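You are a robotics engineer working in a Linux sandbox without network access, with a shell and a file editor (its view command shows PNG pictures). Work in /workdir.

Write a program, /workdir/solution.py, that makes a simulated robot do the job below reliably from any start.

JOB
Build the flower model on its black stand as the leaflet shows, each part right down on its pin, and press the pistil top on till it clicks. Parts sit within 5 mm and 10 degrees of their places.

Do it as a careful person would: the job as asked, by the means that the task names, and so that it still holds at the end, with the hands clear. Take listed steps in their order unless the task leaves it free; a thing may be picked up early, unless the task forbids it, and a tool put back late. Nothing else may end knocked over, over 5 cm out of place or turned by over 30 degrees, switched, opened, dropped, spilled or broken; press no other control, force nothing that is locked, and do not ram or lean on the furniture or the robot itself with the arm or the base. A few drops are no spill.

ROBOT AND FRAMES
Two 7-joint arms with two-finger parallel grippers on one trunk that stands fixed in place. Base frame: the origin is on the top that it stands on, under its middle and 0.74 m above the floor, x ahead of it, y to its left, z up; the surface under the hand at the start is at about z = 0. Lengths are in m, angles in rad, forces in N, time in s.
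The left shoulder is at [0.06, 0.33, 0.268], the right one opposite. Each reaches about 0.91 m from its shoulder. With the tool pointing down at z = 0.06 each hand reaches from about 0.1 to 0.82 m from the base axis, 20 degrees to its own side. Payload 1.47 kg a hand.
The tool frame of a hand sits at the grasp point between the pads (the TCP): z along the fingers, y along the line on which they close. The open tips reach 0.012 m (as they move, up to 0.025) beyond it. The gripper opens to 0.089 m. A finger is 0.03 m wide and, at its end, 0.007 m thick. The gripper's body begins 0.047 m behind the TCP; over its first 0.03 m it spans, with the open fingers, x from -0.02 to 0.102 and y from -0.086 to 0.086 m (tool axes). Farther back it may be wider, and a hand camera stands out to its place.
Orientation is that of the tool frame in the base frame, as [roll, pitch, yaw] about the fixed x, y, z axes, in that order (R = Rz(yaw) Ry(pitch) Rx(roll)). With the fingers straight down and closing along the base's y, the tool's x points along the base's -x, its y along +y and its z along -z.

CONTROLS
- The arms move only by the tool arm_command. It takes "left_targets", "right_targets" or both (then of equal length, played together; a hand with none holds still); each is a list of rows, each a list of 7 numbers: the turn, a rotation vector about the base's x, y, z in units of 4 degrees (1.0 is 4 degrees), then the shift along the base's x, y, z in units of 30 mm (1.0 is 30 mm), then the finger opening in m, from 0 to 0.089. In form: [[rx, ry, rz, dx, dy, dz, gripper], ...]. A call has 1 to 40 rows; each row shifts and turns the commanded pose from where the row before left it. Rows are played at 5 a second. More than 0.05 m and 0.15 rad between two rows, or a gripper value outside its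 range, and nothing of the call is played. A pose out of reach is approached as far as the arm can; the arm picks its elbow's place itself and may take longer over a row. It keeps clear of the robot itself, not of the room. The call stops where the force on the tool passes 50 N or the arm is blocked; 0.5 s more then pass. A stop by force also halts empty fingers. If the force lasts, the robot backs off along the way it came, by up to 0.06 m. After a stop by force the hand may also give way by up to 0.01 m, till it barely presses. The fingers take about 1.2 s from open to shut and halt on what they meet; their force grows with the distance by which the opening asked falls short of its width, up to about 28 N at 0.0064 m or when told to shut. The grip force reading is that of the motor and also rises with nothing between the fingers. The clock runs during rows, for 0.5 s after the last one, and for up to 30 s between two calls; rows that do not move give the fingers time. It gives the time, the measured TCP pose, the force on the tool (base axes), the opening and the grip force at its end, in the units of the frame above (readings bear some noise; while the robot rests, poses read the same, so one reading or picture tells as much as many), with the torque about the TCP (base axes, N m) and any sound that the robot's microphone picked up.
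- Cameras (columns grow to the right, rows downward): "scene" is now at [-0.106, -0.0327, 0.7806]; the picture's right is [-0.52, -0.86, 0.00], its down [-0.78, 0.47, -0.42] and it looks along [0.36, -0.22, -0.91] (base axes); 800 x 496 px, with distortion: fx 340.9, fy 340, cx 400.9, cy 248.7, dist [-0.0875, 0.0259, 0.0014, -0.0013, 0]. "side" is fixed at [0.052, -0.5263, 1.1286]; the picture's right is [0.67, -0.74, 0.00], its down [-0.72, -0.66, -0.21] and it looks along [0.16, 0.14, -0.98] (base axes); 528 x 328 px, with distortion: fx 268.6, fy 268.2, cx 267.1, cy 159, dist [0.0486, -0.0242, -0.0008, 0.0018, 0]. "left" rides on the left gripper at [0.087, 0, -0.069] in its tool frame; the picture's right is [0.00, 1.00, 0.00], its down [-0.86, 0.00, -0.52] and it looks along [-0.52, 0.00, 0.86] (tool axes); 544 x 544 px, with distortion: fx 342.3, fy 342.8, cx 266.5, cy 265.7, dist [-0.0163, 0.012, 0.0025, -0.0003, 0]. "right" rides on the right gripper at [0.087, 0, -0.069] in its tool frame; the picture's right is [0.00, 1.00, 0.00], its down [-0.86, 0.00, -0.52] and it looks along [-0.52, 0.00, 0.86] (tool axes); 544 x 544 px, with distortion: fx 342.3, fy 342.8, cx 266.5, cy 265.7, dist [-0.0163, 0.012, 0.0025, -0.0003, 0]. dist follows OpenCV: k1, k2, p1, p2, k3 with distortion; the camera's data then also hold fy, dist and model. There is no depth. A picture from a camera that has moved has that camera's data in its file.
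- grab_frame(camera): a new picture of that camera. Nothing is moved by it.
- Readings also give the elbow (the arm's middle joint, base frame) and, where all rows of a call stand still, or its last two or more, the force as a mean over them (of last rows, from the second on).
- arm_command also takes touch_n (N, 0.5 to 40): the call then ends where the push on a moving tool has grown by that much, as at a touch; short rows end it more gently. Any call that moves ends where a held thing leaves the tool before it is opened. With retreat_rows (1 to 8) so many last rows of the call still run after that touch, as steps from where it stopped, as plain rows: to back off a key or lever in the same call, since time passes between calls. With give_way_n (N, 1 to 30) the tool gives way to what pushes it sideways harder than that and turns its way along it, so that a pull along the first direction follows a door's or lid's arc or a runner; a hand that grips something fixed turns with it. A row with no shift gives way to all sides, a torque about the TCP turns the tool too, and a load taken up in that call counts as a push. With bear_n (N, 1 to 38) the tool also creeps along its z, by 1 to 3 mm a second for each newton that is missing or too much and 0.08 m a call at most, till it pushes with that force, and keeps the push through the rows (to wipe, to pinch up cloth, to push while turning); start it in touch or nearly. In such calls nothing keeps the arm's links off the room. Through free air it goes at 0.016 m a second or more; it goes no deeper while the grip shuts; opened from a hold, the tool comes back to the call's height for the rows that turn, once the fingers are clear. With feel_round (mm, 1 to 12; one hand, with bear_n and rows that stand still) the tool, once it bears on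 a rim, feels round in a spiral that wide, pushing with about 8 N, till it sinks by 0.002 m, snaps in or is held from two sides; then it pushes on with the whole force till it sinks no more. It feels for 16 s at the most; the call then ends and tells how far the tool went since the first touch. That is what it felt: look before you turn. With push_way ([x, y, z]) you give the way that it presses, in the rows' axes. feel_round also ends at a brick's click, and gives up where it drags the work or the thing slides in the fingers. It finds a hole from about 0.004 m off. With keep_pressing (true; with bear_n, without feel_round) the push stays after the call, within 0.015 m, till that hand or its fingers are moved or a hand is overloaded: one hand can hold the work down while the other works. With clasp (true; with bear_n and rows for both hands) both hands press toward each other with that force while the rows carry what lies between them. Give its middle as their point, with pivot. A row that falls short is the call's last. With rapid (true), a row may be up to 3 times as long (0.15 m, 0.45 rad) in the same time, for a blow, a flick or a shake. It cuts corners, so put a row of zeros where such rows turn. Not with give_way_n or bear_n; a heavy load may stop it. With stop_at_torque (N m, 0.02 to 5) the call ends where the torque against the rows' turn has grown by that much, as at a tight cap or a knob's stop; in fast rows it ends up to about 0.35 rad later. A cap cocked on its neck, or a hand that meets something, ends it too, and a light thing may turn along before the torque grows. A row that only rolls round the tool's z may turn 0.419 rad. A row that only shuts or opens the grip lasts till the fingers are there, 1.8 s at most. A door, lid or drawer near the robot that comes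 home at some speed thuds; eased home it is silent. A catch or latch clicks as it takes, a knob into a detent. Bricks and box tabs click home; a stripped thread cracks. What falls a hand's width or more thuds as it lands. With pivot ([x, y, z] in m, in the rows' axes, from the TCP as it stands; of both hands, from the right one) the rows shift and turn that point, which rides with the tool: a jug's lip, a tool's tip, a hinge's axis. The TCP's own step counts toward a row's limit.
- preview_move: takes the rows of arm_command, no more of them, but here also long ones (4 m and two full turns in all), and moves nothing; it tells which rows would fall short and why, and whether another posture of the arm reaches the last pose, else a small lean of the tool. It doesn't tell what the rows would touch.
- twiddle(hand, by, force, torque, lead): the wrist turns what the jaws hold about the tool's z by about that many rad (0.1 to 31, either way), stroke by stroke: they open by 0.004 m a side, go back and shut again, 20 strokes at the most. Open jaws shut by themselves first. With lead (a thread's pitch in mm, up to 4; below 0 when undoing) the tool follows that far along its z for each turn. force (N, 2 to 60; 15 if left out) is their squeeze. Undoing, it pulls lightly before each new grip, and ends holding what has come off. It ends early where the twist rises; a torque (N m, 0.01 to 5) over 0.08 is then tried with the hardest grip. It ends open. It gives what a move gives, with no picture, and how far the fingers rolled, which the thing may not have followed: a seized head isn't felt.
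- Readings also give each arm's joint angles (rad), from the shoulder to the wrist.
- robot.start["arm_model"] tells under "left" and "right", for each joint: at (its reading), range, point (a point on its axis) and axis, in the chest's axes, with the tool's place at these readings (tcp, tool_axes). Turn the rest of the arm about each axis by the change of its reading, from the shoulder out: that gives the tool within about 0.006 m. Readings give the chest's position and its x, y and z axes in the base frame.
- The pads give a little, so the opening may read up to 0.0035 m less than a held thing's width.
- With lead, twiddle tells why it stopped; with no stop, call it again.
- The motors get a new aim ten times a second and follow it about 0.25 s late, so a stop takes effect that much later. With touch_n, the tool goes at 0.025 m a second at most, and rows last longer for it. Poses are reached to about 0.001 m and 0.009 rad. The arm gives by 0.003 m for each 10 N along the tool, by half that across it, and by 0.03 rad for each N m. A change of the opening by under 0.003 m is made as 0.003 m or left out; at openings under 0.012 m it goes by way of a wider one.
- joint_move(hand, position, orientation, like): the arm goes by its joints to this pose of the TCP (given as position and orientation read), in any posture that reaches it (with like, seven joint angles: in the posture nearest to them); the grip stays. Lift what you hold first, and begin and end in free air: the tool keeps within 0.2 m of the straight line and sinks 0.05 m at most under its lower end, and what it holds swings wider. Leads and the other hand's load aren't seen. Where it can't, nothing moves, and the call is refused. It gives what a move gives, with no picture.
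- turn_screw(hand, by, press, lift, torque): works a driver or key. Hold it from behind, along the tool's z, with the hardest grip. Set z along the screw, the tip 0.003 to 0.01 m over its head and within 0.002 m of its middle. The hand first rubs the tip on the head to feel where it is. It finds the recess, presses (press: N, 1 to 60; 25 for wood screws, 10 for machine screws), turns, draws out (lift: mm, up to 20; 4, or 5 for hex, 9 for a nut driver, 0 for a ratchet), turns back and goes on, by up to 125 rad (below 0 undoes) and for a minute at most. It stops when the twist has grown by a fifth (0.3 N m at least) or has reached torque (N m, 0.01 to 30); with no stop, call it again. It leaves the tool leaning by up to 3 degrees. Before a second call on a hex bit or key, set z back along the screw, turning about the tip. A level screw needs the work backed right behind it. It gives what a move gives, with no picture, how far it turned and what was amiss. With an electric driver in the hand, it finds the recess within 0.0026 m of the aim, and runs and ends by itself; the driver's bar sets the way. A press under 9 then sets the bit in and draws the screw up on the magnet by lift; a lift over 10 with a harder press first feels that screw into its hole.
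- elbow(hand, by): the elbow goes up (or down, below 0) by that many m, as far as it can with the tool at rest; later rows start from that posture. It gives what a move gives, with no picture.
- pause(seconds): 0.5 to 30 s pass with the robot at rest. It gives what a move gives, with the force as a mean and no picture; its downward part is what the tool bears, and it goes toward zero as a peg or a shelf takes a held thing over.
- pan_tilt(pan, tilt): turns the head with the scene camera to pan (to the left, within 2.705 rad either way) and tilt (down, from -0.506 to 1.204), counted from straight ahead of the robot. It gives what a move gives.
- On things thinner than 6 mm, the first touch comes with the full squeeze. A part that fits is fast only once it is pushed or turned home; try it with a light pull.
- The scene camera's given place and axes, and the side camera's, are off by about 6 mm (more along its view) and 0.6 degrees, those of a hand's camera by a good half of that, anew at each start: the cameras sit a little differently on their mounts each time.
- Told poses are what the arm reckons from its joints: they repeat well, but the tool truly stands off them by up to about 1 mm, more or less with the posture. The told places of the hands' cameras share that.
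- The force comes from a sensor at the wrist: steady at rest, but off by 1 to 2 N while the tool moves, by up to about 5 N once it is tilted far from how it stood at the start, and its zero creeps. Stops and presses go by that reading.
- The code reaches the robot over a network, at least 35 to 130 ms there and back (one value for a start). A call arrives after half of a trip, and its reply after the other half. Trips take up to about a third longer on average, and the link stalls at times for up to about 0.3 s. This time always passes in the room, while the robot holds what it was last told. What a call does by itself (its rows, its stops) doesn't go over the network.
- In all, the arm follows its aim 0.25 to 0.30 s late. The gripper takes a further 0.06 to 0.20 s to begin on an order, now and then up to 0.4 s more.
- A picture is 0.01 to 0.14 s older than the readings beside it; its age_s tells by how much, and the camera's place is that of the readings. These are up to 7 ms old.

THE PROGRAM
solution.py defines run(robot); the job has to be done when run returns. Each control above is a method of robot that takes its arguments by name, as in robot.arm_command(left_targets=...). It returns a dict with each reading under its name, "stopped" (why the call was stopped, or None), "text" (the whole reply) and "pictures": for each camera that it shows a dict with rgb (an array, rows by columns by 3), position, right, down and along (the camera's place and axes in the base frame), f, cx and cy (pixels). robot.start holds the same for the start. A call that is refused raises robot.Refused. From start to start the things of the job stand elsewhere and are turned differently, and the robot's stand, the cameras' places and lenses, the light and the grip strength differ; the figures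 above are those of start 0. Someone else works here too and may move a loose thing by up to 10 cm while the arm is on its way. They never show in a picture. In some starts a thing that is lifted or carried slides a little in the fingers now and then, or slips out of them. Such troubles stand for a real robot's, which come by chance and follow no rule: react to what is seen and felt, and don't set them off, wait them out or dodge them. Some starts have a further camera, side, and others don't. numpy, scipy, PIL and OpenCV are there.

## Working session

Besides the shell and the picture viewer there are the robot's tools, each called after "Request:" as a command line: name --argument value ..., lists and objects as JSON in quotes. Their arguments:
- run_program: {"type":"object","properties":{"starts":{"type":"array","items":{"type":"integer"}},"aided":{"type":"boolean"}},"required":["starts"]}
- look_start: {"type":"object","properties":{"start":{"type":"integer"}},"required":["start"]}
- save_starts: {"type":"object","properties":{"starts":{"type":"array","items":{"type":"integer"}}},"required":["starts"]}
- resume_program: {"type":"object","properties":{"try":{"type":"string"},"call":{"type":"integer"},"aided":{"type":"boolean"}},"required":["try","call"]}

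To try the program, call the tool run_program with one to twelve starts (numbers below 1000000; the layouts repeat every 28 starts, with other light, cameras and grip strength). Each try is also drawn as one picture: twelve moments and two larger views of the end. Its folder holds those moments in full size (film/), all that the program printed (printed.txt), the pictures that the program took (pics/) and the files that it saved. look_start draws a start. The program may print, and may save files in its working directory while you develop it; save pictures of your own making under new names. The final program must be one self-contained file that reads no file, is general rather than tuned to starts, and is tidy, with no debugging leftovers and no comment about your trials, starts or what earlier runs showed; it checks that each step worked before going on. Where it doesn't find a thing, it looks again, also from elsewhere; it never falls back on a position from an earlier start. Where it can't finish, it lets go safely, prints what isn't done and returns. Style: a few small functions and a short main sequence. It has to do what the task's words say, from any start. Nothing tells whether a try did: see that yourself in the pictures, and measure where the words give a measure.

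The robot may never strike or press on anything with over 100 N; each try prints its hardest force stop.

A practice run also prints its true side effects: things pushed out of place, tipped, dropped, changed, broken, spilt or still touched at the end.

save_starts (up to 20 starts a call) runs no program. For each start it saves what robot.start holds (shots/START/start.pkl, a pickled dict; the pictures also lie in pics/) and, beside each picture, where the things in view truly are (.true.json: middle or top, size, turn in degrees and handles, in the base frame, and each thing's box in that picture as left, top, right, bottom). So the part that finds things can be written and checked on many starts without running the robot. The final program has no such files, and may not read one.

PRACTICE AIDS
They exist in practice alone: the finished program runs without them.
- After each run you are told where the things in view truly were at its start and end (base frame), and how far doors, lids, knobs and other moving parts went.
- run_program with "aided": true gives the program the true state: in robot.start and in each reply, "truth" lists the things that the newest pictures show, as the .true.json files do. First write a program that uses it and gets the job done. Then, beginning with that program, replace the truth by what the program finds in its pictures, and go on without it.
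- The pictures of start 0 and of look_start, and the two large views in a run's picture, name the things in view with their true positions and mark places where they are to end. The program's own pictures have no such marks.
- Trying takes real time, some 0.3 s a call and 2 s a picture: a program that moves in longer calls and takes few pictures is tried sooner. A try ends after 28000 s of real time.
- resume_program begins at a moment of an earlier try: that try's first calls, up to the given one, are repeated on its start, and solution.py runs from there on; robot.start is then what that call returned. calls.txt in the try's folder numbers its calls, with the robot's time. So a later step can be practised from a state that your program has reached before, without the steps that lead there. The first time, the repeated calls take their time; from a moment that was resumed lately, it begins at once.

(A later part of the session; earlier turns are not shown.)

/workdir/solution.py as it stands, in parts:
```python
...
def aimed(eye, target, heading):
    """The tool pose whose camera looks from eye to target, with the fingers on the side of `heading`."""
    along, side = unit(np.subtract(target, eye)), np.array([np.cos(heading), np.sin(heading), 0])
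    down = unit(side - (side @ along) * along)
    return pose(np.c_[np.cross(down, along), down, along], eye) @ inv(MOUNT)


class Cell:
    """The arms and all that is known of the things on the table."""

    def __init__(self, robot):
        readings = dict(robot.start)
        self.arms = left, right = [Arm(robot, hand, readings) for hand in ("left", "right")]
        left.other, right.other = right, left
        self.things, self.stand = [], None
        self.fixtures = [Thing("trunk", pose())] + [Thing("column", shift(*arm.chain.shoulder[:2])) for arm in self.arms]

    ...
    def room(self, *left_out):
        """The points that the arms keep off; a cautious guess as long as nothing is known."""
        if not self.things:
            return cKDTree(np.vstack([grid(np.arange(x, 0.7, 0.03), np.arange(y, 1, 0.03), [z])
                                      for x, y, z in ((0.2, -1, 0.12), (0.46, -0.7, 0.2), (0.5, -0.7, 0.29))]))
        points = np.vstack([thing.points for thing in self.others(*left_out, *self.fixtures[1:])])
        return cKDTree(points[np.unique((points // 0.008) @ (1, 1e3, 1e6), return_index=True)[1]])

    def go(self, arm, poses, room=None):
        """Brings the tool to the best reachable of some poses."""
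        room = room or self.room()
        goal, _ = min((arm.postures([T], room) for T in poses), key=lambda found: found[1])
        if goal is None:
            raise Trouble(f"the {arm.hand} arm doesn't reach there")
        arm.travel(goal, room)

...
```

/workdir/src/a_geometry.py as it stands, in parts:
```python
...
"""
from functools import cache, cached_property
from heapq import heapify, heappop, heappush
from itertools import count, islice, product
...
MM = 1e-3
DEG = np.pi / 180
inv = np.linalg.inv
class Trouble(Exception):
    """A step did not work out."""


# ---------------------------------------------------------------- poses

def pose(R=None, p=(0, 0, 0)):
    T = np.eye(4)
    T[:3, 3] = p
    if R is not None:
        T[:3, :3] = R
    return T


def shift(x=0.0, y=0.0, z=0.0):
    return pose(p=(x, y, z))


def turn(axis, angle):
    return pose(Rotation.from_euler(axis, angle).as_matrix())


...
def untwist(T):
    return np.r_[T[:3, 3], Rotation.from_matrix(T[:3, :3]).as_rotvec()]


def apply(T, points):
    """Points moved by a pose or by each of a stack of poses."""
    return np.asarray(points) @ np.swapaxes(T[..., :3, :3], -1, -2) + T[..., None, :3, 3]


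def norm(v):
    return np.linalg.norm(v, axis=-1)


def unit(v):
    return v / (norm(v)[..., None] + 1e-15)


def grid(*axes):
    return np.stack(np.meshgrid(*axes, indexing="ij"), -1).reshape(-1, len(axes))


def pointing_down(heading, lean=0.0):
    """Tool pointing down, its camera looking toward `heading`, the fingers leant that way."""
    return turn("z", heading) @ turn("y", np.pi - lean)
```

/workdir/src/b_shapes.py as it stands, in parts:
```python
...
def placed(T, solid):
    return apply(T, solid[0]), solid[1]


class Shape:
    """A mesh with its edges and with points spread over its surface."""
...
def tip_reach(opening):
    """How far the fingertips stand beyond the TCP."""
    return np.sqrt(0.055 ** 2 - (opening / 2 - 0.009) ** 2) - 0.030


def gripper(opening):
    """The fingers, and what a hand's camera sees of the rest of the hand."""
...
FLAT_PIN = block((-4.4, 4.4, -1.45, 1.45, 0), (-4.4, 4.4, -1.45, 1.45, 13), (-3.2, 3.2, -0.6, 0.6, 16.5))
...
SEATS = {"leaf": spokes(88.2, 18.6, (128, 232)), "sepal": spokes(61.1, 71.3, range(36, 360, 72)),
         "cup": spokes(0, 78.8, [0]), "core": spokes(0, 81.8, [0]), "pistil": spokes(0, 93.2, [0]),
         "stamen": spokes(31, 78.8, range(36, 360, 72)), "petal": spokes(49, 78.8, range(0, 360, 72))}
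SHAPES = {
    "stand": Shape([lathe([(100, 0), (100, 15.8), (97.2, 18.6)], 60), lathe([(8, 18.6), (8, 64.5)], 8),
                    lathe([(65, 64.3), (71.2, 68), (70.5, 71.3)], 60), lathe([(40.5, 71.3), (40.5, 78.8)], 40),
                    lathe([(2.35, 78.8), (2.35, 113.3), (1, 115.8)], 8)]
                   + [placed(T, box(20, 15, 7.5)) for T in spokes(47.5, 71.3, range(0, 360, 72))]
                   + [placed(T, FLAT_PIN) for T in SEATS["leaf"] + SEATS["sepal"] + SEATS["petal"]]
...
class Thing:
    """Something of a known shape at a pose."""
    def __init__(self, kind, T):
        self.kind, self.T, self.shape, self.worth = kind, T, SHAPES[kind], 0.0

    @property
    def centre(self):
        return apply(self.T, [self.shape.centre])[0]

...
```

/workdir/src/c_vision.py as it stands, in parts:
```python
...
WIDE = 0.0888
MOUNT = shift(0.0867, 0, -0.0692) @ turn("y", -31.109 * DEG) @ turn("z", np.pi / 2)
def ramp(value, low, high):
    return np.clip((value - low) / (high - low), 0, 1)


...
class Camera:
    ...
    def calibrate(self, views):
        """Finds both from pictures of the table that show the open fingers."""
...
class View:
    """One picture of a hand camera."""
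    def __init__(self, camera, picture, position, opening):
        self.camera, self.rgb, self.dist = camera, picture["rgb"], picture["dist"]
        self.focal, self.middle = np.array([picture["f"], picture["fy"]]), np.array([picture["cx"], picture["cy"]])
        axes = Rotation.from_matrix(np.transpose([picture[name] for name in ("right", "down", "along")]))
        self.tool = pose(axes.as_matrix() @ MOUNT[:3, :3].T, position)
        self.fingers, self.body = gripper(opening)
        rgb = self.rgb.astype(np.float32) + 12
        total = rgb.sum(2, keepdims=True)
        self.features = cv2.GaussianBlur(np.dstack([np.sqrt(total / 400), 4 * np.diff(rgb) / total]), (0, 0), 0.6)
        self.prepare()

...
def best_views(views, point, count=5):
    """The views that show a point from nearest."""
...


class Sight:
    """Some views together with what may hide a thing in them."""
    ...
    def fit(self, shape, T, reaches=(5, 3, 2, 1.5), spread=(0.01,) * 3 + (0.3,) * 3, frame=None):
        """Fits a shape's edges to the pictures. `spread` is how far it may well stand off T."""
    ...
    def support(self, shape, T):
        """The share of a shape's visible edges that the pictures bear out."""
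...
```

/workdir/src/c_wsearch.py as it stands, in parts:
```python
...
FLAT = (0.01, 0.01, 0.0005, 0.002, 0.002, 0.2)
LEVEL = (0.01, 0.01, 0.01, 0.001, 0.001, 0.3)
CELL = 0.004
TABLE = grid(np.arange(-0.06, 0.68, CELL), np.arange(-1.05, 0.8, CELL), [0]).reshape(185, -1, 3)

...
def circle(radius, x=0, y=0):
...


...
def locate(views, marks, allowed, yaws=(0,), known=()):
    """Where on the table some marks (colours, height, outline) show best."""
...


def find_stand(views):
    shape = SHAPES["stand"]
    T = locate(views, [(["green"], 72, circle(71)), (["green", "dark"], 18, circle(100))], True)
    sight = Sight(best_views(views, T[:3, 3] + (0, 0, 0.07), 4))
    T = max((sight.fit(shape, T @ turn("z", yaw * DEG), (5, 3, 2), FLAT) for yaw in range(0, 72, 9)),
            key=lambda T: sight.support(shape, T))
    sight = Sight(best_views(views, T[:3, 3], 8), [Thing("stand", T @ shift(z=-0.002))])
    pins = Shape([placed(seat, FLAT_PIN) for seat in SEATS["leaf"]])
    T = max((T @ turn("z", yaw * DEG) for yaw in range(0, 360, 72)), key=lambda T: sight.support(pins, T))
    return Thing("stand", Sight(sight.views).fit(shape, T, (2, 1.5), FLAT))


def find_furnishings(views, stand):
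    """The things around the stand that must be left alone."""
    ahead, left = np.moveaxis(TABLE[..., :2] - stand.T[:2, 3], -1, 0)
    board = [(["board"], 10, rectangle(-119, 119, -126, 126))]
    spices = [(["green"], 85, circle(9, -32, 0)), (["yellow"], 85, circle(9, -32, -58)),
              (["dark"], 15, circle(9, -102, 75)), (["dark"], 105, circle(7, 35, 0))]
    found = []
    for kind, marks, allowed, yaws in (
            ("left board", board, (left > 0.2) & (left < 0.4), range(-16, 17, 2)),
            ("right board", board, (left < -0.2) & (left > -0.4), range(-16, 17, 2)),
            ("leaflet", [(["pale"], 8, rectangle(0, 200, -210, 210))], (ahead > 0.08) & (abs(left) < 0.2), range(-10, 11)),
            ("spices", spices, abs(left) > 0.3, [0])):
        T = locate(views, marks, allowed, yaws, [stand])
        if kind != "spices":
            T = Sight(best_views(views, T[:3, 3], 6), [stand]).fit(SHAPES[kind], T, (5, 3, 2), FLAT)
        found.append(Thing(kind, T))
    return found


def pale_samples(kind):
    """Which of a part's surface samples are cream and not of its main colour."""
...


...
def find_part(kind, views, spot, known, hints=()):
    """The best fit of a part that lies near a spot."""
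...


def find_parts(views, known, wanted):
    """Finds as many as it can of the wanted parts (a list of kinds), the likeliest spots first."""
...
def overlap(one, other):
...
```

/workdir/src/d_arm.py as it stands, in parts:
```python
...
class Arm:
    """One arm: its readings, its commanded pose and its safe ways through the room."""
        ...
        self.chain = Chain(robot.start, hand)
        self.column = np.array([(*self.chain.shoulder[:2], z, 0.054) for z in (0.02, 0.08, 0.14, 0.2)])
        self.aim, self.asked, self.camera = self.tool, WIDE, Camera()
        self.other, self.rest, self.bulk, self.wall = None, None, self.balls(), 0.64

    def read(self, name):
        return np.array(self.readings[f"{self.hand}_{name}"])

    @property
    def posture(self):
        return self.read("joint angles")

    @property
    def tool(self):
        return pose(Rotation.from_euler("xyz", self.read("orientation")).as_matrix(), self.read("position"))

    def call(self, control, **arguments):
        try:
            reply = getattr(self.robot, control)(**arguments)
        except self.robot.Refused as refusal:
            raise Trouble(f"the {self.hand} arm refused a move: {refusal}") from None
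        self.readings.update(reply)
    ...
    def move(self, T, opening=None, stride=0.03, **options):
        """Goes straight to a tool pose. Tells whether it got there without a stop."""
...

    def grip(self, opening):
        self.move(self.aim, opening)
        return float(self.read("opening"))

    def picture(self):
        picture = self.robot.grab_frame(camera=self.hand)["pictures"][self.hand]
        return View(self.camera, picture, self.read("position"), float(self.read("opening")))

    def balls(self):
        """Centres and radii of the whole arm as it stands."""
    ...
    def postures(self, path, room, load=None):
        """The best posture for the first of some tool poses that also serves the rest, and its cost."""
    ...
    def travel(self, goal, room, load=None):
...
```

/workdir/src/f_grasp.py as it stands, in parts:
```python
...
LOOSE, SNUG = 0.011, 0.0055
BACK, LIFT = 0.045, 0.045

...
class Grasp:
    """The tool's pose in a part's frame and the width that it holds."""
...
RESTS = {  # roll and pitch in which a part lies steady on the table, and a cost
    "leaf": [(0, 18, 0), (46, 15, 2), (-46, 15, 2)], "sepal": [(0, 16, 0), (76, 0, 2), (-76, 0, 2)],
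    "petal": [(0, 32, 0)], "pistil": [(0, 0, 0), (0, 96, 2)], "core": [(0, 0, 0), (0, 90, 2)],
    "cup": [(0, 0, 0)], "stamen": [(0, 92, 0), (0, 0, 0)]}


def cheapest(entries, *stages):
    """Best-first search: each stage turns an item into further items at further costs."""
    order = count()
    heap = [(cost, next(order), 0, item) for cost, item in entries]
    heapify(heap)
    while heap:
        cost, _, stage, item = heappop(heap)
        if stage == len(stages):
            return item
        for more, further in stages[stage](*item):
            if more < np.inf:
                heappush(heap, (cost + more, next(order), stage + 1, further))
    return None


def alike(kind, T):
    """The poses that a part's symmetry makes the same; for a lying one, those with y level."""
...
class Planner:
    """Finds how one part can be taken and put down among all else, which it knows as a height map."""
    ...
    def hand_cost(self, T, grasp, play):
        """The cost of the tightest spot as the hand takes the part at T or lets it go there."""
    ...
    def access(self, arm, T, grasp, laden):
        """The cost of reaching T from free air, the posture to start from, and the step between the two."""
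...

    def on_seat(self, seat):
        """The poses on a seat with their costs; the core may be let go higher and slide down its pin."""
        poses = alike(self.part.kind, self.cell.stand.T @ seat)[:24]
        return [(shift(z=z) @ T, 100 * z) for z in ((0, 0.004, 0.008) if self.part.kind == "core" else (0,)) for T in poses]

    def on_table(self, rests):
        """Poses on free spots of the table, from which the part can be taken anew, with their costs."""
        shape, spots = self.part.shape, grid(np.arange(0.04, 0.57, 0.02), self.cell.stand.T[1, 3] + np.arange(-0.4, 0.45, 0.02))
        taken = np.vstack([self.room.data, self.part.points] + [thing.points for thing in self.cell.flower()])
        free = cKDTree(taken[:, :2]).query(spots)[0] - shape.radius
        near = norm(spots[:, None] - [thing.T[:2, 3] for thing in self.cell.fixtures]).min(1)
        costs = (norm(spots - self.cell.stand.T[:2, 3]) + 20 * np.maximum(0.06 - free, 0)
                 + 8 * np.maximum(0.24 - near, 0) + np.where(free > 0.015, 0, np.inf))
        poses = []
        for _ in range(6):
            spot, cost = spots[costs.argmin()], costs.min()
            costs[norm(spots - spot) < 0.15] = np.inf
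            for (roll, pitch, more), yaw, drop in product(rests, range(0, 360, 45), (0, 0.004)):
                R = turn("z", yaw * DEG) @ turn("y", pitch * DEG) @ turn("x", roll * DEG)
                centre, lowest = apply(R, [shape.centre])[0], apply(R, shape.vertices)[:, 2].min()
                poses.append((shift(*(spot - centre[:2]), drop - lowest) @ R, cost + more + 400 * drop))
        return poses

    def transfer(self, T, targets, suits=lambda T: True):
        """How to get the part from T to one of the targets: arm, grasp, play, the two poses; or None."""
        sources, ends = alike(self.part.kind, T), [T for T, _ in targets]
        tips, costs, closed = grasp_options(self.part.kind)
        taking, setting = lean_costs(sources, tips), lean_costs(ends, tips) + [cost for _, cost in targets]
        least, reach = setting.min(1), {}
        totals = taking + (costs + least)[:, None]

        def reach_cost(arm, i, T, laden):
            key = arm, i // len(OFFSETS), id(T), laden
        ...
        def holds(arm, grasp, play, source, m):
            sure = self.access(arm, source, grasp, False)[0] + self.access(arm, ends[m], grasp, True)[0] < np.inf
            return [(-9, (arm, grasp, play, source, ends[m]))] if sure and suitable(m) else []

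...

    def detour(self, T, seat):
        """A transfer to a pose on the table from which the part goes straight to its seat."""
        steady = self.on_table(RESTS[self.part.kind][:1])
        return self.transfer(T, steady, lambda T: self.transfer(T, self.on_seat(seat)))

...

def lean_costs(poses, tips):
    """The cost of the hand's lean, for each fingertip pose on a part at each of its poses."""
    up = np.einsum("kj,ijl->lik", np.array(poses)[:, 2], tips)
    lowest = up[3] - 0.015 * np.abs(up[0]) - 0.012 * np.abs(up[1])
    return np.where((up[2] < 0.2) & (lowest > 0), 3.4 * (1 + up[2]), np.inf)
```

View /workdir/my/m.png

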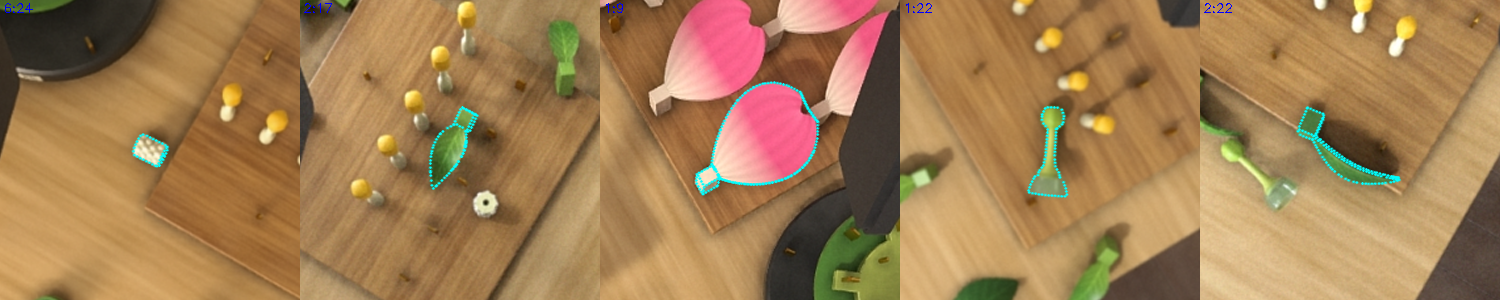

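```bash
cd /workdir && df -h . | tail -1; ls runs/014_start5/pics | head -5; head -12 runs/014_start5/calls.txt; cat runs/014_start5/pics/$(ls runs/014_start5/pics | grep json | head -1); echo; cat dev/exp6.py | head -60
```

```text
/dev/vda        252G  2.3G   79G   3% /
000_left.json
000_left.png
000_right.json
000_right.png
000_scene.json
1 2.4 s joint_move
2 4.1 s joint_move
3 5.6 s joint_move
4 5.7 s grab_frame
5 12.5 s joint_move
6 12.6 s grab_frame
7 16.0 s joint_move
8 17.7 s joint_move
9 17.8 s grab_frame
10 23.3 s joint_move
11 24.0 s arm_command
12 25.0 s arm_command
{"position": [0.3758, 0.0187, 0.4364], "right": [-0.0005, 1.0, -0.0014], "down": [0.8562, 0.001, 0.5166], "along": [0.5166, -0.0009, -0.8562], "f": 342.3, "cx": 266.5, "cy": 265.7, "fy": 342.8, "dist": [-0.0163, 0.012, 0.0025, -0.0003, 0], "model": "radial", "age_s": 0.033}
def centred(kind, G):
    """G: tip frame in part frame -> tool pose, width"""
    P = apply(inv(G), SHAPES[kind].points); P = P[(abs(P[:, 0]) < 0.015) & (P[:, 2] < 0) & (P[:, 2] > -0.038)]
    w = np.ptp(P[:, 1]); print('  width', round(w / MM, 1), 'contacts', P[P[:, 1].argmax()] / MM, P[P[:, 1].argmin()] / MM)
    return G @ shift(0, (P[:, 1].max() + P[:, 1].min()) / 2, -tip_reach(w)), w
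def run(robot):
    s = which(robot); c = cached(robot, s); L, R = c.arms
    if s == 5:
        th = c.things[8]; arm = L; c.park(R)
        for psi, dx in ((0, 0), (25, 8)):
            relook(c, arm, th)
            G, w = centred('petal', shift(0.057, 0, 0.043) @ turn('z', psi * DEG) @ turn('y', np.pi) @ shift(dx * MM, 0, 0.011)); T = th.T @ G
            approach(c, arm, T, WIDE); arm.grip(0.0); G = inhand(arm, 'petal', G, '_grip')
            arm.move(shift(z=0.03) @ arm.aim, stride=0.004); G = inhand(arm, 'petal', G, '_lift')
            arm.move(shift(0.0, 0.1, 0.1) @ arm.aim, stride=0.045); arm.move(shift(0.0, -0.1, -0.1) @ arm.aim, stride=0.045); G = inhand(arm, 'petal', G, '_shaken')
            top = th.T @ shift(0.025, 0, 0.004)
            for n in (1.5, 3):
                arm.move(shift(z=0.025) @ top @ G); arm.move(top @ G)
                arm.move(shift(z=-0.008) @ top @ G, touch_n=n, stride=0.0005); G = inhand(arm, 'petal', G, f'_press{n}')
            arm.move(shift(z=0.03) @ top @ G); G = inhand(arm, 'petal', G, '_up')
            arm.move(shift(z=0.03) @ th.T @ G); arm.move(shift(z=0.019) @ th.T @ G)
            for z in (0.011, 0.0):
                arm.move(shift(z=z) @ th.T @ G, stride=0.002, touch_n=4); inhand(arm, 'petal', G, f'_ins{z}')
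            arm.grip(WIDE); arm.move(shift(z=0.12) @ arm.aim)
        relook(c, arm, th)
    if s == 3:
        th = c.things[22]; arm = R; c.park(L); relook(c, arm, th)
        for flip in (0, 1):
            G, w = centred('sepal', shift(-0.008, 0, 0.0106) @ turn('x', 45 * DEG) @ turn('y', np.pi) @ turn('z', np.pi * flip) @ shift(z=0.0075)); T = th.T @ G
            print('tool tilt', 180 - tiltof(T), 'low', apply(T, gripper(w + 0.008)[0].vertices)[:, 2].min() / MM)
            if arm.postures([T @ shift(z=-0.07), T], c.room())[0] is not None: break
        approach(c, arm, T, w + 0.008); arm.grip(0.0); arm.picture('_grip'); print(state(arm))
        arm.move(shift(z=0.05) @ arm.aim, stride=0.004); G = inhand(arm, 'sepal', G, '_lift', (0.003, 0.002, 0.002, 0.2, 0.05, 0.05))
        arm.move(shift(z=-0.05) @ arm.aim, stride=0.004, touch_n=4); arm.grip(0.04); arm.move(shift(z=0.1) @ arm.aim); arm.grip(0)
        for a in (0, 10, 25, 45):
            T = shift(0.19, -0.5, 0.02) @ turn('x', a * DEG) @ turn('y', np.pi) @ shift(z=-tip_reach(0))
            q, _ = arm.postures([shift(z=0.06) @ T, T], c.room())
            if q is None: print('none', a); continue
            arm.travel(q, c.room()); arm.move(T)
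            arm.move(shift(z=-0.025) @ T, touch_n=5, stride=0.001)
            print(a, 'model low', round(apply(arm.tool, gripper(0)[0].vertices)[:, 2].min() / MM, 2), 'tip centre z', round((arm.tool @ shift(z=tip_reach(0)))[2, 3] / MM, 2), state(arm))
            arm.move(shift(z=0.06) @ T)
```

```bash
cd /workdir && cat > src/e_cell.py <<'E'


# ---------------------------------------------------------------- the work place

def aimed(eye, target, heading):
    """The tool pose whose camera looks from eye to target, with the fingers on the side of `heading`."""
    along, side = unit(np.subtract(target, eye)), np.array([np.cos(heading), np.sin(heading), 0])
    down = unit(side - (side @ along) * along)
    return pose(np.c_[np.cross(down, along), down, along], eye) @ inv(MOUNT)


class Cell:
    """The arms and all that is known of the things on the table."""

    def __init__(self, robot):
        readings = dict(robot.start)
        self.arms = left, right = [Arm(robot, hand, readings) for hand in ("left", "right")]
        left.other, right.other = right, left
        self.things, self.stand, self.surveys = [], None, 0
        self.fixtures = [Thing("trunk", pose())] + [Thing("column", shift(*arm.chain.shoulder[:2])) for arm in self.arms]

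    def others(self, *left_out):
        return [thing for thing in self.things + self.fixtures if thing not in left_out]

    def around(self, part, reach):
        """The things that come within reach of a part, the nearest first."""
        tree = cKDTree(part.points)
        gaps = {thing: tree.query(thing.points, distance_upper_bound=reach)[0].min() for thing in self.others(part)}
        return sorted((thing for thing in gaps if gaps[thing] < reach), key=gaps.get)

    def loose(self, kinds=SEATS):
        return [thing for thing in self.things if thing.kind in kinds and thing.seat is None]

    def seated(self):
        return [thing for thing in self.things if thing.seat is not None]

    def free_seats(self, kind):
        return [seat for seat in SEATS[kind] if not any(part.seat is seat for part in self.things)]

    def flower(self, kinds=SEATS):
        """The parts as they are to sit in the end."""
        return [Thing(kind, self.stand.T @ seat) for kind in kinds for seat in SEATS[kind]]

    def place_stand(self, T):
        """Notes where the stand is, with the parts that sit on it."""
        for thing in self.seated():
            thing.T = T @ inv(self.stand.T) @ thing.T
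        self.stand.T = T

    def room(self, *left_out):
        """The points that the arms keep off; a cautious guess as long as nothing is known."""
        if not self.things:
            return cKDTree(np.vstack([grid(np.arange(x, 0.7, 0.03), np.arange(y, 1, 0.03), [z])
                                      for x, y, z in ((0.2, -1, 0.12), (0.46, -0.7, 0.2), (0.5, -0.7, 0.29))]))
        points = np.vstack([thing.points for thing in self.others(*left_out, *self.fixtures[1:])])
        return cKDTree(points[np.unique((points // 0.008) @ (1, 1e3, 1e6), return_index=True)[1]])

    def go(self, arm, poses):
        """Brings the tool to the best reachable of some poses."""
        room = self.room()
        goal, _ = min((arm.postures([T], room) for T in poses), key=lambda found: found[1])
        if goal is None:
            raise Trouble(f"the {arm.hand} arm doesn't reach there")
        arm.travel(goal, room)

    def park(self, arm):
        """Takes an arm out of the other's way."""
        if arm.rest is None:
            place = (0.12, 0.7 * np.sign(arm.chain.shoulder[1]), 0.38)
            self.go(arm, [pose(p=place) @ pointing_down(heading) for heading in np.arange(8) * np.pi / 4])
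            arm.rest, arm.bulk = arm.posture, arm.balls()
        elif np.abs(arm.posture - arm.rest).max() > 0.15:
            arm.travel(arm.rest, self.room())

    def overview(self, arm, ys, xs):
        """Pictures of a stretch of the table from above."""
        self.park(arm.other)
        arm.grip(WIDE)
        views = []
        for i, y in enumerate(ys):
            for x in xs[::1 if i % 2 else -1]:
                x = max(x, 0.25) if abs(y - arm.chain.shoulder[1]) < 0.11 else x
                with suppress(Trouble):
                    self.go(arm, [aimed((x, y, 0.41), (x, y, 0), heading) for heading in np.arange(12) * np.pi / 6])
                    views.append(arm.picture())
        if arm.camera.mount is MOUNT:
            arm.camera.calibrate(views)
        return views

    def survey(self):
        """Looks over the whole table, each time from other places, and finds all things anew."""
        ys, xs = np.arange(-0.81, 0.6, 0.19) + 0.06 * (self.surveys % 3), (0.16 - 0.05 * (self.surveys % 2), 0.41)
        self.surveys += 1
        views = self.overview(self.arms[1], ys[:4], xs) + self.overview(self.arms[0], ys[4:], xs)
        self.stand = self.stand or Thing("stand", pose())
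        self.place_stand(find_stand(views, self.seated()))
        furnishings = find_furnishings(views, self.stand)
        known = [self.stand, *furnishings.values(), *self.seated()]
        self.things = known + find_parts(views, known, [kind for kind in SEATS for _ in self.free_seats(kind)])
        for arm in self.arms:
            arm.wall = furnishings["leaflet"].points[:, 0].max() + 0.055
        log("survey", fmt(self.stand.T), [(t.kind[:3], round(t.worth, 2)) for t in self.loose()])  #D

    def looks(self, arm, subject, distance=0.21):
        """Yields pictures of a thing, each from another side."""
        self.park(arm.other)
        room, target = self.room(), subject.centre
        ways = np.array([apply(turn("z", around * DEG) @ turn("y", off * DEG), [(0, 0, 1)])[0]
                         for off in (12, 38) for around in range(0, 360, 90 if off < 20 else 45)])
        screens = cKDTree(np.vstack([thing.points for thing in self.others(subject)]))
        rays = target + ways[:, None] * np.arange(0.03, distance, 0.006)[:, None]
        penalty = 0.8 * (screens.query(rays, distance_upper_bound=0.008)[0] < 1).any(1)
        for extra in (0, 0.06, 0.12):
            choices = [(k, aimed(target + (distance + extra) * way, target, heading))
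                       for k, way in enumerate(ways) for heading in np.arange(6) * np.pi / 3]
            while True:
                choices.sort(key=lambda choice: penalty[choice[0]] + 0.3 * norm(untwist(inv(arm.tool) @ choice[1])[3:]))
                found = ((k, *arm.postures([T], room)) for k, T in choices if penalty[k] < 5)
                found = list(islice((each for each in found if each[1] is not None), 12))
                if not found:
                    break
                k, goal, _ = min(found, key=lambda each: each[2] + penalty[each[0]])
                arm.travel(goal, room)
                arm.grip(WIDE)
                yield arm.picture()
                penalty += 9 * ramp(ways @ ways[k], np.cos(50 * DEG), np.cos(20 * DEG)) ** 2

    def inspect(self, arm, part):
        """Finds from close by just how a loose part and its neighbours lie. Gives the pictures."""
        looks, views = self.looks(arm, part), []
        spot = apply(part.T, part.shape.samples[~pale_samples(part.kind)]).mean(0)
        for more in (2, 2):
            views += islice(looks, more)
            found = find_part(part.kind, views, spot, self.others(part), [part.T])
            log("  inspect", part.kind, len(views), round(found.worth, 2), "moved", (found.centre - part.centre) / MM, "tilt", round(tiltof(found.T)))  #D
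            if found.worth > 0.45:
                break
        if found.worth < 0.25 or any(overlap(found, other) for other in self.others(part)):
            self.things.remove(part)
            raise Trouble(f"a {part.kind} is no longer where it was")
        part.T = found.T
        for other in self.around(part, 0.06):
            if other in self.loose() or "board" in other.kind:
                sight = Sight(views, self.around(other, 0.06))
                T = sight.fit(other.shape, other.T, (4, 2, 1.5), FLAT if "board" in other.kind else NEARLY)
                other.T = T if sight.support(other.shape, T) > max(0.4, sight.support(other.shape, other.T)) else other.T
        return views
E
python - <<'E'
p='/workdir/src/a_geometry.py'; s=open(p).read()
s=s.replace("from functools import cache, cached_property\n","from contextlib import suppress\nfrom functools import cache\n")
open(p,'w').write(s)
p='/workdir/src/b_shapes.py'; s=open(p).read()
s=s.replace("        self.kind, self.T, self.shape, self.worth = kind, T, SHAPES[kind], 0.0\n","        self.kind, self.T, self.shape = kind, T, SHAPES[kind]\n        self.worth, self.seat, self.moves = 0.0, None, 0\n")
open(p,'w').write(s)
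p='/workdir/src/c_wsearch.py'; s=open(p).read()
s=s.replace("CELL = 0.004\n","NEARLY = (0.002, 0.002, 0.001, 0.02, 0.02, 0.05)\nCELL = 0.004\n")
a=s.index("def find_stand"); b=s.index("def find_furnishings")
s=s[:a]+'''def find_stand(views, seated):
    """The pose of the stand, which may bear some parts already."""
    shape = SHAPES["stand"]
    T = locate(views, [(["green"], 72, circle(71)), (["green", "dark"], 18, circle(100))], True)
    whole = Shape(shape.solids + [placed(part.seat, solid) for part in seated for solid in part.shape.solids], 0.02)
    sight = Sight(best_views(views, T[:3, 3] + (0, 0, 0.07), 4))
    T = max((sight.fit(whole, T @ turn("z", yaw * DEG), (5, 3, 2), FLAT) for yaw in range(0, 360 if seated else 72, 9)),
            key=lambda T: sight.support(whole, T))
    if not seated:
        sight = Sight(best_views(views, T[:3, 3], 8), [Thing("stand", T @ shift(z=-0.002))])
        pins = Shape([placed(seat, FLAT_PIN) for seat in SEATS["leaf"]])
        T = max((T @ turn("z", yaw * DEG) for yaw in range(0, 360, 72)), key=lambda T: sight.support(pins, T))
    return Sight(sight.views).fit(whole, T, (2, 1.5), FLAT)


'''+s[b:]
s=s.replace("    found = []\n    for kind, marks","    found = {}\n    for kind, marks").replace("        found.append(Thing(kind, T))\n    return found","        found[kind] = Thing(kind, T)\n    return found")
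open(p,'w').write(s)
p='/workdir/src/d_arm.py'; s=open(p).read()
s=s.replace('''    def grip(self, opening):
        self.move(self.aim, opening)
        return float(self.read("opening"))

    def picture(self):
        picture = self.robot.grab_frame(camera=self.hand)["pictures"][self.hand]
        return View(self.camera, picture, self.read("position"), float(self.read("opening")))
''','''    def grip(self, opening):
        if opening != self.asked:
            self.move(self.aim, opening)

    def picture(self):
        picture = self.call("grab_frame", camera=self.hand)["pictures"][self.hand]
        return View(self.camera, picture, self.read("position"), self.opening)
''')
s=s.replace('''    @property
    def tool(self):''','''    @property
    def opening(self):
        return float(self.read("opening"))

    @property
    def tool(self):''')
open(p,'w').write(s)
p='/workdir/src/f_grasp.py'; s=open(p).read()
s=s.replace("BACK, LIFT = 0.045, 0.045","BACK, LIFT = 0.045, 0.048")
a=s.index('    def on_seat'); b=s.index('    def on_table')
s=s[:a]+'''    def on_seats(self):
        """The poses on the free seats with their costs; the core may be let go higher and pushed down later."""
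        kind = self.part.kind
        poses = [T for seat in self.cell.free_seats(kind) for T in alike(kind, self.cell.stand.T @ seat)[:24]]
        return [(T, 0) for T in poses]

'''+s[b:]
s=s.replace('''"""The poses on the free seats with their costs; the core may be let go higher and pushed down later."""
        kind = self.part.kind
        poses = [T for seat in self.cell.free_seats(kind) for T in alike(kind, self.cell.stand.T @ seat)[:24]]
        return [(T, 0) for T in poses]''','''"""The poses on the free seats, with their costs."""
        kind = self.part.kind
        return [(T, 0) for seat in self.cell.free_seats(kind) for T in alike(kind, self.cell.stand.T @ seat)[:24]]''')
s=s.replace('''"""How to get the part from T to one of the targets: arm, grasp, play, the two poses; or None."""''','''"""The best plan to get the part from T to one of the targets, or None."""''')
s=s.replace("return [(-9, (arm, grasp, play, source, ends[m]))] if sure","return [(-9, Plan(arm, grasp, play, source, ends[m]))] if sure")
a=s.index('    def detour'); b=s.index('def lean_costs')
s=s[:a]+'''    def direct(self):
        return self.transfer(self.part.T, self.on_seats())

    def detour(self):
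        """A transfer to a pose on the table from which the part goes straight to a seat."""
        steady = self.on_table(RESTS[self.part.kind][:1])
        return self.transfer(self.part.T, steady, lambda T: self.transfer(T, self.on_seats()))

    def aside(self):
        """A transfer to any free spot."""
        return self.transfer(self.part.T, self.on_table(RESTS[self.part.kind]))

    def ending(self, arm, grasp, targets):
        """The best target for the part as it is held, with the posture and the step that lead there."""
        def goes(T):
            cost, posture, out = self.access(arm, T, grasp, True)
            return [(cost - 1, (T, posture, out))]

        leans = lean_costs([T for T, _ in targets], (grasp.T @ shift(z=tip_reach(grasp.width)))[None])[0]
        return cheapest([(cost + lean, (T,)) for (T, cost), lean in zip(targets, leans) if cost + lean < np.inf],
                        lambda T: [(self.hand_cost(T, grasp, SNUG), (T,))], goes)


'''+s[b:]
s=s.replace('''def cheapest(''','''Plan = namedtuple("Plan", "arm grasp play source end")


def cheapest(''').replace('(0, 0, 0)]}\n\n\nPlan','(0, 0, 0)]}\nPlan')
open(p,'w').write(s)
p='/workdir/src/a_geometry.py'; s=open(p).read()
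s=s.replace("from contextlib","from collections import namedtuple\nfrom contextlib")
open(p,'w').write(s)
E
cat > src/g_hands.py <<'E'


# ---------------------------------------------------------------- handling

PIN_HEIGHTS = {"leaf": 0.017, "sepal": 0.017, "cup": 0.037, "core": 0.034, "pistil": 0.023, "stamen": 0.013, "petal": 0.017}
HELD = (0.002, 0.001, 0.002, 0.03, 0.1, 0.04)
ON_PIN = (0.0005, 0.0005, 0.005, 0.05, 0.05, 0.05)
TRIES = MM * np.array([(0, 0), (0, 0), (2, 0), (-2, 0), (0, 1.8), (0, -1.8), (4, 0), (-4, 0)])
TOUCH = 6


def held_as(cell, view, part, grasp):
    """The grasp as a picture of the hand shows it."""
    if view.opening < 0.001:
        raise Trouble(f"the {part.kind} has slipped out")
    sight, shape = Sight([view]), part.shape
    frame = view.tool @ shift(z=tip_reach(grasp.width) - 0.006)
    local, best = inv(frame) @ view.tool @ inv(grasp.T), (0, None)
    for slips in ([(0, 0, 0)], grid([0], [0, 4], [-16, -8, 0, 8, 16]), grid([-7, 0, 7], [-4, 3, 10], [-36, -24, -12, 0, 12, 24, 36])):
        for x, z, angle in slips:
            T = sight.fit(shape, frame @ shift(x * MM, 0, z * MM) @ turn("y", angle * DEG) @ local, (6, 4, 2, 1.5), HELD, frame)
            best = max(best, (sight.support(shape, T) - 0.001 * (abs(x) + abs(z) + abs(angle)), T), key=lambda each: each[0])
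        if best[0] > 0.5:
            break
    log("  held", round(best[0], 2), fmt(grasp.T @ inv(view.tool) @ best[1]), "open", round(view.opening / MM, 1), view.name)  #D
    part.T = best[1]
    return Grasp(inv(part.T) @ view.tool, grasp.width)


def stand_in(cell, view, part):
    """Where the stand is as one close picture has it; what is known of it is brought up to date."""
    sight, shape = Sight([view], [part, *cell.seated()]), cell.stand.shape
    T = sight.fit(shape, cell.stand.T, (6, 4, 2, 1.5), (0.005, 0.005, 0.002, 0.003, 0.003, 0.05))
    log("  stand", round(sight.support(shape, T), 2), fmt(inv(cell.stand.T) @ T))  #D
    if sight.support(shape, T) < 0.25:
        raise Lost("the stand is no longer where it was")
    cell.place_stand(shift(*T[:2, 3]) @ turn("z", np.arctan2(T[1, 0], T[0, 0])))
    return T


def height_on_pin(cell, view, part, end):
    """How far a part stands above its place `end` on the stand; infinite if it isn't on its pin."""
    place = stand_in(cell, view, part) @ end
    sight = Sight([view], [cell.stand] + [other for other in cell.seated() if other is not part])
    fits = [sight.fit(part.shape, shift(z=z) @ place, (4, 2, 1.5), ON_PIN, shift(z=z) @ place) for z in np.arange(5) * 0.004]
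    T = max(fits, key=lambda T: sight.support(part.shape, T))
    off = untwist(inv(place) @ T)
    log("  on pin", round(sight.support(part.shape, T), 2), fmt(inv(place) @ T), view.name)  #D
    return off[2] if sight.support(part.shape, T) > 0.25 and norm(off[:2]) < 0.003 and norm(off[3:]) < 9 * DEG else np.inf


def take(cell, part, plan, views):
    """Picks a part up and lifts it into free air. Gives the grasp as it has come out."""
    arm, grasp, room = plan.arm, plan.grasp, cell.room()
    _, posture, out = Planner(cell, part).access(arm, plan.source, grasp, False)
    cell.park(arm.other)
    arm.travel(posture, room)
    arm.grip(min(grasp.width + plan.play, WIDE))
    before = plan.source @ grasp.T @ shift(z=-BACK)
    try:
        if not arm.move(before, touch_n=TOUCH):
            raise Trouble(f"something is in the way to a {part.kind}")
        view, near = arm.picture(), cell.around(part, 0.06)
        part.T = Sight(views + [view], near).fit(part.shape, plan.source, (3, 2, 1.5), NEARLY)
        log("  before", round(Sight([view], near).support(part.shape, part.T), 2), fmt(inv(plan.source) @ part.T), view.name)  #D
        if Sight([view], near).support(part.shape, part.T) < 0.2:
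            raise Trouble(f"a {part.kind} has been moved")
        tool = part.T @ grasp.T
        if not (arm.move(tool @ shift(z=-0.6 * BACK), touch_n=TOUCH) and arm.move(tool, stride=0.003, touch_n=TOUCH)):
            raise Trouble(f"the fingers met something at a {part.kind}")
        arm.grip(0)
        log("  grip", round(grasp.width / MM, 1), state(arm))  #D
        if not max(grasp.width - 0.005, 0.001) < arm.opening < grasp.width + 0.003:
            raise Trouble(f"the fingers missed a {part.kind}")
        if not arm.move(shift(z=LIFT) @ tool, stride=0.004, touch_n=2 * TOUCH):
            arm.move(tool, touch_n=TOUCH)
            raise Trouble(f"a {part.kind} doesn't come free")
    except Trouble:
        arm.grip(min(grasp.width + plan.play, WIDE))
        arm.move(before, touch_n=2 * TOUCH)
        arm.move(out @ before)
        raise
    arm.move(out @ shift(z=LIFT) @ tool)
    return held_as(cell, arm.picture(), part, grasp)


def carry(cell, arm, part, grasp, targets):
    """Brings a held part over the best of the targets. Gives that target and the step back out."""
    planner = Planner(cell, part)
    found = planner.ending(arm, grasp, targets)
    if found is None:
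        raise Trouble(f"the {part.kind} can't get there as it is held")
    end, posture, out = found
    arm.travel(posture, planner.room, apply(inv(grasp.T), part.shape.samples[:40]))
    return end, out


def let_go(arm, grasp):
    """Opens the fingers a little and draws them back."""
    arm.grip(min(grasp.width + SNUG, WIDE))
    arm.move(arm.aim @ shift(z=-BACK), stride=0.004, touch_n=2 * TOUCH)


def set_down(cell, arm, part, grasp, wished=()):
    """Lays a held part on a free spot of the table."""
    roll, pitch, _ = Rotation.from_matrix(part.T[:3, :3]).as_euler("xyz", degrees=True)
    spots = Planner(cell, part).on_table(RESTS[part.kind] + [(roll, pitch, 6)])
    end, out = carry(cell, arm, part, grasp, [(T, -9) for T in wished] + spots)
    grasp = held_as(cell, arm.picture(), part, grasp)
    if arm.move(shift(z=0.008) @ end @ grasp.T, touch_n=TOUCH):
        arm.move(shift(z=-0.001) @ end @ grasp.T, stride=0.0007, touch_n=3)
    part.T, part.moves = arm.tool @ inv(grasp.T), part.moves + 1
    log("  down", fmt(inv(end) @ part.T), state(arm))  #D
    let_go(arm, grasp)
    arm.move(out @ arm.aim)


def insert(cell, arm, part, grasp, wished):
    """Slides a held part down its pin and lets it go. If it fails, the part is still held in free air."""
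    end, out = carry(cell, arm, part, grasp, [(wished, -1)] + Planner(cell, part).on_seats())
    seat = min(cell.free_seats(part.kind), key=lambda seat: norm((cell.stand.T @ seat - end)[:3, 3]))
    gate, end, pin = arm.aim, inv(cell.stand.T) @ end, PIN_HEIGHTS[part.kind]
    try:
        grasp = held_as(cell, arm.picture(), part, grasp)
        for ahead, aside in TRIES:
            if not arm.move(shift(z=pin + 0.009) @ cell.stand.T @ end @ grasp.T, touch_n=TOUCH):
                raise Trouble(f"something is in the way of the {part.kind}")
            view = arm.picture()
            grasp = held_as(cell, view, part, grasp)
            place = stand_in(cell, view, part) @ end
            way = unit((place - view.T)[:3, 3] * (1, 1, 0))
            tool = pose(p=ahead * way + aside * np.cross((0, 0, 1), way)) @ place @ grasp.T
            arm.move(shift(z=pin + 0.003) @ tool, stride=0.003)
            for height, stride in ((pin - 0.006, 0.0007), (0.003, 0.002), (-0.002, 0.0007)):
                if not arm.move(shift(z=height) @ tool, stride=stride, touch_n=3.5):
                    break
            log("  slid", round((arm.tool - tool)[2, 3] / MM, 1), "off", (arm.tool - tool)[:2, 3] / MM, state(arm))  #D
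            if (arm.tool - tool)[2, 3] < 0.003:
                part.T = arm.tool @ inv(grasp.T)
                if height_on_pin(cell, arm.picture(), part, end) < 0.003:
                    break
        else:
            raise Trouble(f"the {part.kind} doesn't go onto its pin")
    except Trouble:
        arm.move(shift(z=max(0, gate[2, 3] - out[2, 3] - arm.aim[2, 3])) @ arm.aim, touch_n=2 * TOUCH)
        arm.move(gate)
        raise
    let_go(arm, grasp)
    part.T, part.seat = cell.stand.T @ end, seat
    view = arm.picture()
    arm.move(out @ arm.aim)
    if height_on_pin(cell, view, part, end) > 0.003:
        part.seat = None


def click_home(cell, pistil):
    """Presses on the pistil's top with shut fingers till it clicks."""
    top = pistil.T @ shift(z=pistil.shape.vertices[:, 2].max())
    ways = [(arm, top @ pointing_down(heading) @ shift(z=-tip_reach(0))) for arm in cell.arms for heading in np.arange(8) * np.pi / 4]
    room = cell.room()
    (posture, _), arm, tool = min(((arm.postures([shift(z=0.06) @ T, T], room), arm, T) for arm, T in ways), key=lambda way: way[0][1])
    cell.park(arm.other)
    arm.travel(posture, room)
    arm.grip(0)
    arm.move(shift(z=0.012) @ tool, touch_n=TOUCH)
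    for force in (5, 10, 15, 20, 25):  #D
        arm.move(shift(z=-0.012) @ tool, stride=0.0006, touch_n=5)  #D
        log("  press", round((arm.tool - tool)[2, 3] / MM, 1), state(arm), arm.readings["text"][-700:] if force == 5 else "")  #D
    arm.move(shift(z=0.06) @ tool)


# ---------------------------------------------------------------- the job

def relocate(cell, part, how):
    """Takes a part where `how`, one of the planner's methods, leads it. Tells whether there was a way."""
    plan = how(Planner(cell, part))
    if plan is None:
        return False
    log(part.kind, how.__name__, part.centre.round(2).tolist(), describe(plan))  #D
    views = cell.inspect(plan.arm, part)
    plan = how(Planner(cell, part))
    if plan is None:
        return False
    log("  plan", describe(plan))  #D
    arm, grasp = plan.arm, take(cell, part, plan, views)
    try:
        if how is Planner.direct:
            insert(cell, arm, part, grasp, plan.end)
        else:
            set_down(cell, arm, part, grasp, [plan.end])
    finally:
        if arm.asked == 0 and arm.opening > 0.001:
            set_down(cell, arm, part, held_as(cell, arm.picture(), part, grasp))
    return True


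def make_room(cell, kind):
    """Moves aside the loose parts that the next parts on the stand would cover or shut in."""
    ghosts = cell.flower([kind])
    outline = cKDTree(np.vstack([ghost.points[:, :2] for ghost in ghosts]))
    for part in cell.loose():
        gap = outline.query(part.points[:, :2])[0].min()
        if gap < 0.005 or gap < 0.07 and not Planner(cell, part, ghosts).aside():
            relocate(cell, part, Planner.aside)


def advance(cell, kind):
    """Makes one move toward seating a part of a kind."""
    parts = sorted(cell.loose([kind]), key=lambda part: norm(part.centre - cell.stand.centre))
    if not parts:
        raise Lost(f"a {kind} is missing")
    neighbours = [other for part in parts + cell.flower([kind]) for other in cell.around(part, 0.07) if other in cell.loose()]
    moves = [(part, how) for how in (Planner.direct, Planner.detour) for part in parts]
    moves += [(part, Planner.aside) for part in parts + neighbours if part.moves < 2]
    if not any(relocate(cell, part, how) for part, how in moves):
        raise Lost(f"no way to take a {kind}")


def build(cell):
    """Does the leaflet's steps in their order, as far as they are still to be done."""
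    for kind in SEATS:
        if cell.free_seats(kind):
            make_room(cell, kind)
            while cell.free_seats(kind):
                advance(cell, kind)
            if kind == "pistil":
                click_home(cell, cell.seated()[-1] if False else next(p for p in cell.seated() if p.kind == kind))


def run(robot):
    cell, lost = Cell(robot), True
    for _ in range(12):
        try:
            if lost:
                cell.survey()
            build(cell)
            break
        except Trouble as trouble:
            print(trouble)
            log("TROUBLE", trouble)  #D
            lost = isinstance(trouble, Lost)
    for arm in cell.arms:
        cell.park(arm)
    for kind in SEATS:
        if cell.free_seats(kind):
            print(f"Not done: {len(cell.free_seats(kind))} of the {kind} parts.")
E
python - <<'E'
p='/workdir/src/a_geometry.py'; s=open(p).read()
s=s.replace('''    """A step did not work out."""
''','''    """A step did not work out."""


class Lost(Trouble):
    """Things are not where they were thought to be."""
''')
open(p,'w').write(s)
p='/workdir/src/c_vision.py'; s=open(p).read()
s=s.replace("self.fingers, self.body = gripper(opening)","self.opening, (self.fingers, self.body) = opening, gripper(opening)")
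open(p,'w').write(s)
E
cat > dev/xlog.py <<'E'


import pickle, time, traceback
np.set_printoptions(suppress=True, precision=1, linewidth=200)
STATE = {'calls': 0, 'cell': None}
def log(*a):
    c = STATE['cell']; t = c.arms[0].readings.get('clock', 0) if c else 0
    with open('log.txt', 'a') as f: print(f"{STATE['calls']:4d} {t:4.0f}", *a, file=f)
def fmt(T): e = untwist(T); return f'{e[:3] / MM}{e[3:] / DEG}'.replace('  ', ' ').replace('[ ', '[')
def tiltof(T): return np.degrees(np.arccos(np.clip(T[2, 2], -1, 1)))
def state(arm): return f"open {arm.opening / MM:.1f} F{arm.read('ft_force')} {'stop' if arm.readings.get('stopped') else ''}"
def describe(plan):
    g = plan.grasp; tip = g.T @ shift(z=tip_reach(g.width))
    return f"{plan.arm.hand[0]} w{g.width/MM:.0f}+{plan.play/MM:.0f} tip{np.round(tip[:3,3]/MM).astype(int).tolist()} lean {180-tiltof(plan.source@g.T):.0f}/{180-tiltof(plan.end@g.T):.0f} to {plan.end[:2,3].round(2).tolist()}"
_call, _picture, _init, _run = Arm.call, Arm.picture, Cell.__init__, run
def snapshot(c):
    return dict(things=[(t.kind, t.T.copy(), None if t.seat is None else next(i for i, s in enumerate(SEATS[t.kind]) if s is t.seat)) for t in c.things],
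                arms={a.hand: (a.camera.mount, a.camera.wood, a.rest, a.bulk, a.wall) for a in c.arms}, surveys=c.surveys)
def restore(c, d):
    c.things = [Thing(k, T) for k, T, _ in d['things']]; c.stand = c.things[0] if c.things else None; c.surveys = d['surveys']
    for t, (k, _, i) in zip(c.things, d['things']): t.seat = None if i is None else SEATS[k][i]
    for a in c.arms: a.camera.mount, a.camera.wood, a.rest, a.bulk, a.wall = d['arms'][a.hand]
def call(self, control, **k):
    STATE['calls'] += 1
    try: r = _call(self, control, **k)
    except Trouble: STATE['calls'] -= 1; raise
    if r.get('sound') or 'microphone' in r['text'] or 'sound' in r['text'].lower(): log('  SOUND', r.get('sound'), [l for l in r['text'].split('\n') if 'sound' in l.lower() or 'microphone' in l])
    if r.get('stopped') and 'touch' not in str(r['stopped']): log('  STOP', control, r['stopped'])
    return r
def picture(self):
    v = _picture(self); v.name = f"v{STATE['calls']}"
    pic = dict(dist=v.dist, f=v.focal[0], fy=v.focal[1], cx=v.middle[0], cy=v.middle[1])
    pic.update(zip(('right', 'down', 'along'), (v.tool @ MOUNT)[:3, :3].T))
    d = {k: x for k, x in self.readings.items() if k not in ('pictures', 'arm_model', 'text')}
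    d.update(pic=pic, hand=self.hand, call=STATE['calls'], **snapshot(STATE['cell']))
    with open('views.pkl', 'ab') as f: pickle.dump(d, f)
    return v
def init(self, robot): _init(self, robot); STATE['cell'] = self
def run(robot):
    t = time.time()
    try: _run(robot)
    except Exception: log(traceback.format_exc()); raise
    log('END real', round(time.time() - t), 'cpu', round(time.process_time()))
Arm.call, Arm.picture, Cell.__init__ = call, picture, init
E
cat > dev/build.sh <<'E'
#!/bin/bash
# build.sh          -> final solution (debug lines stripped);  build.sh dev/xlog.py [more] -> with logging
cd /workdir
if [ $# -eq 0 ]; then cat src/[a-z]_*.py | grep -v '#D$' > solution.py; else cat src/[a-z]_*.py "$@" > solution.py; fi
python -m py_compile solution.py
E
dev/build.sh dev/xlog.py
python -c "import pyflakes" 2>&1; python -c "import solution"
```

```text
Traceback (most recent call last):
  File "<string>", line 1, in <module>
    import pyflakes
ModuleNotFoundError: No module named 'pyflakes'
```

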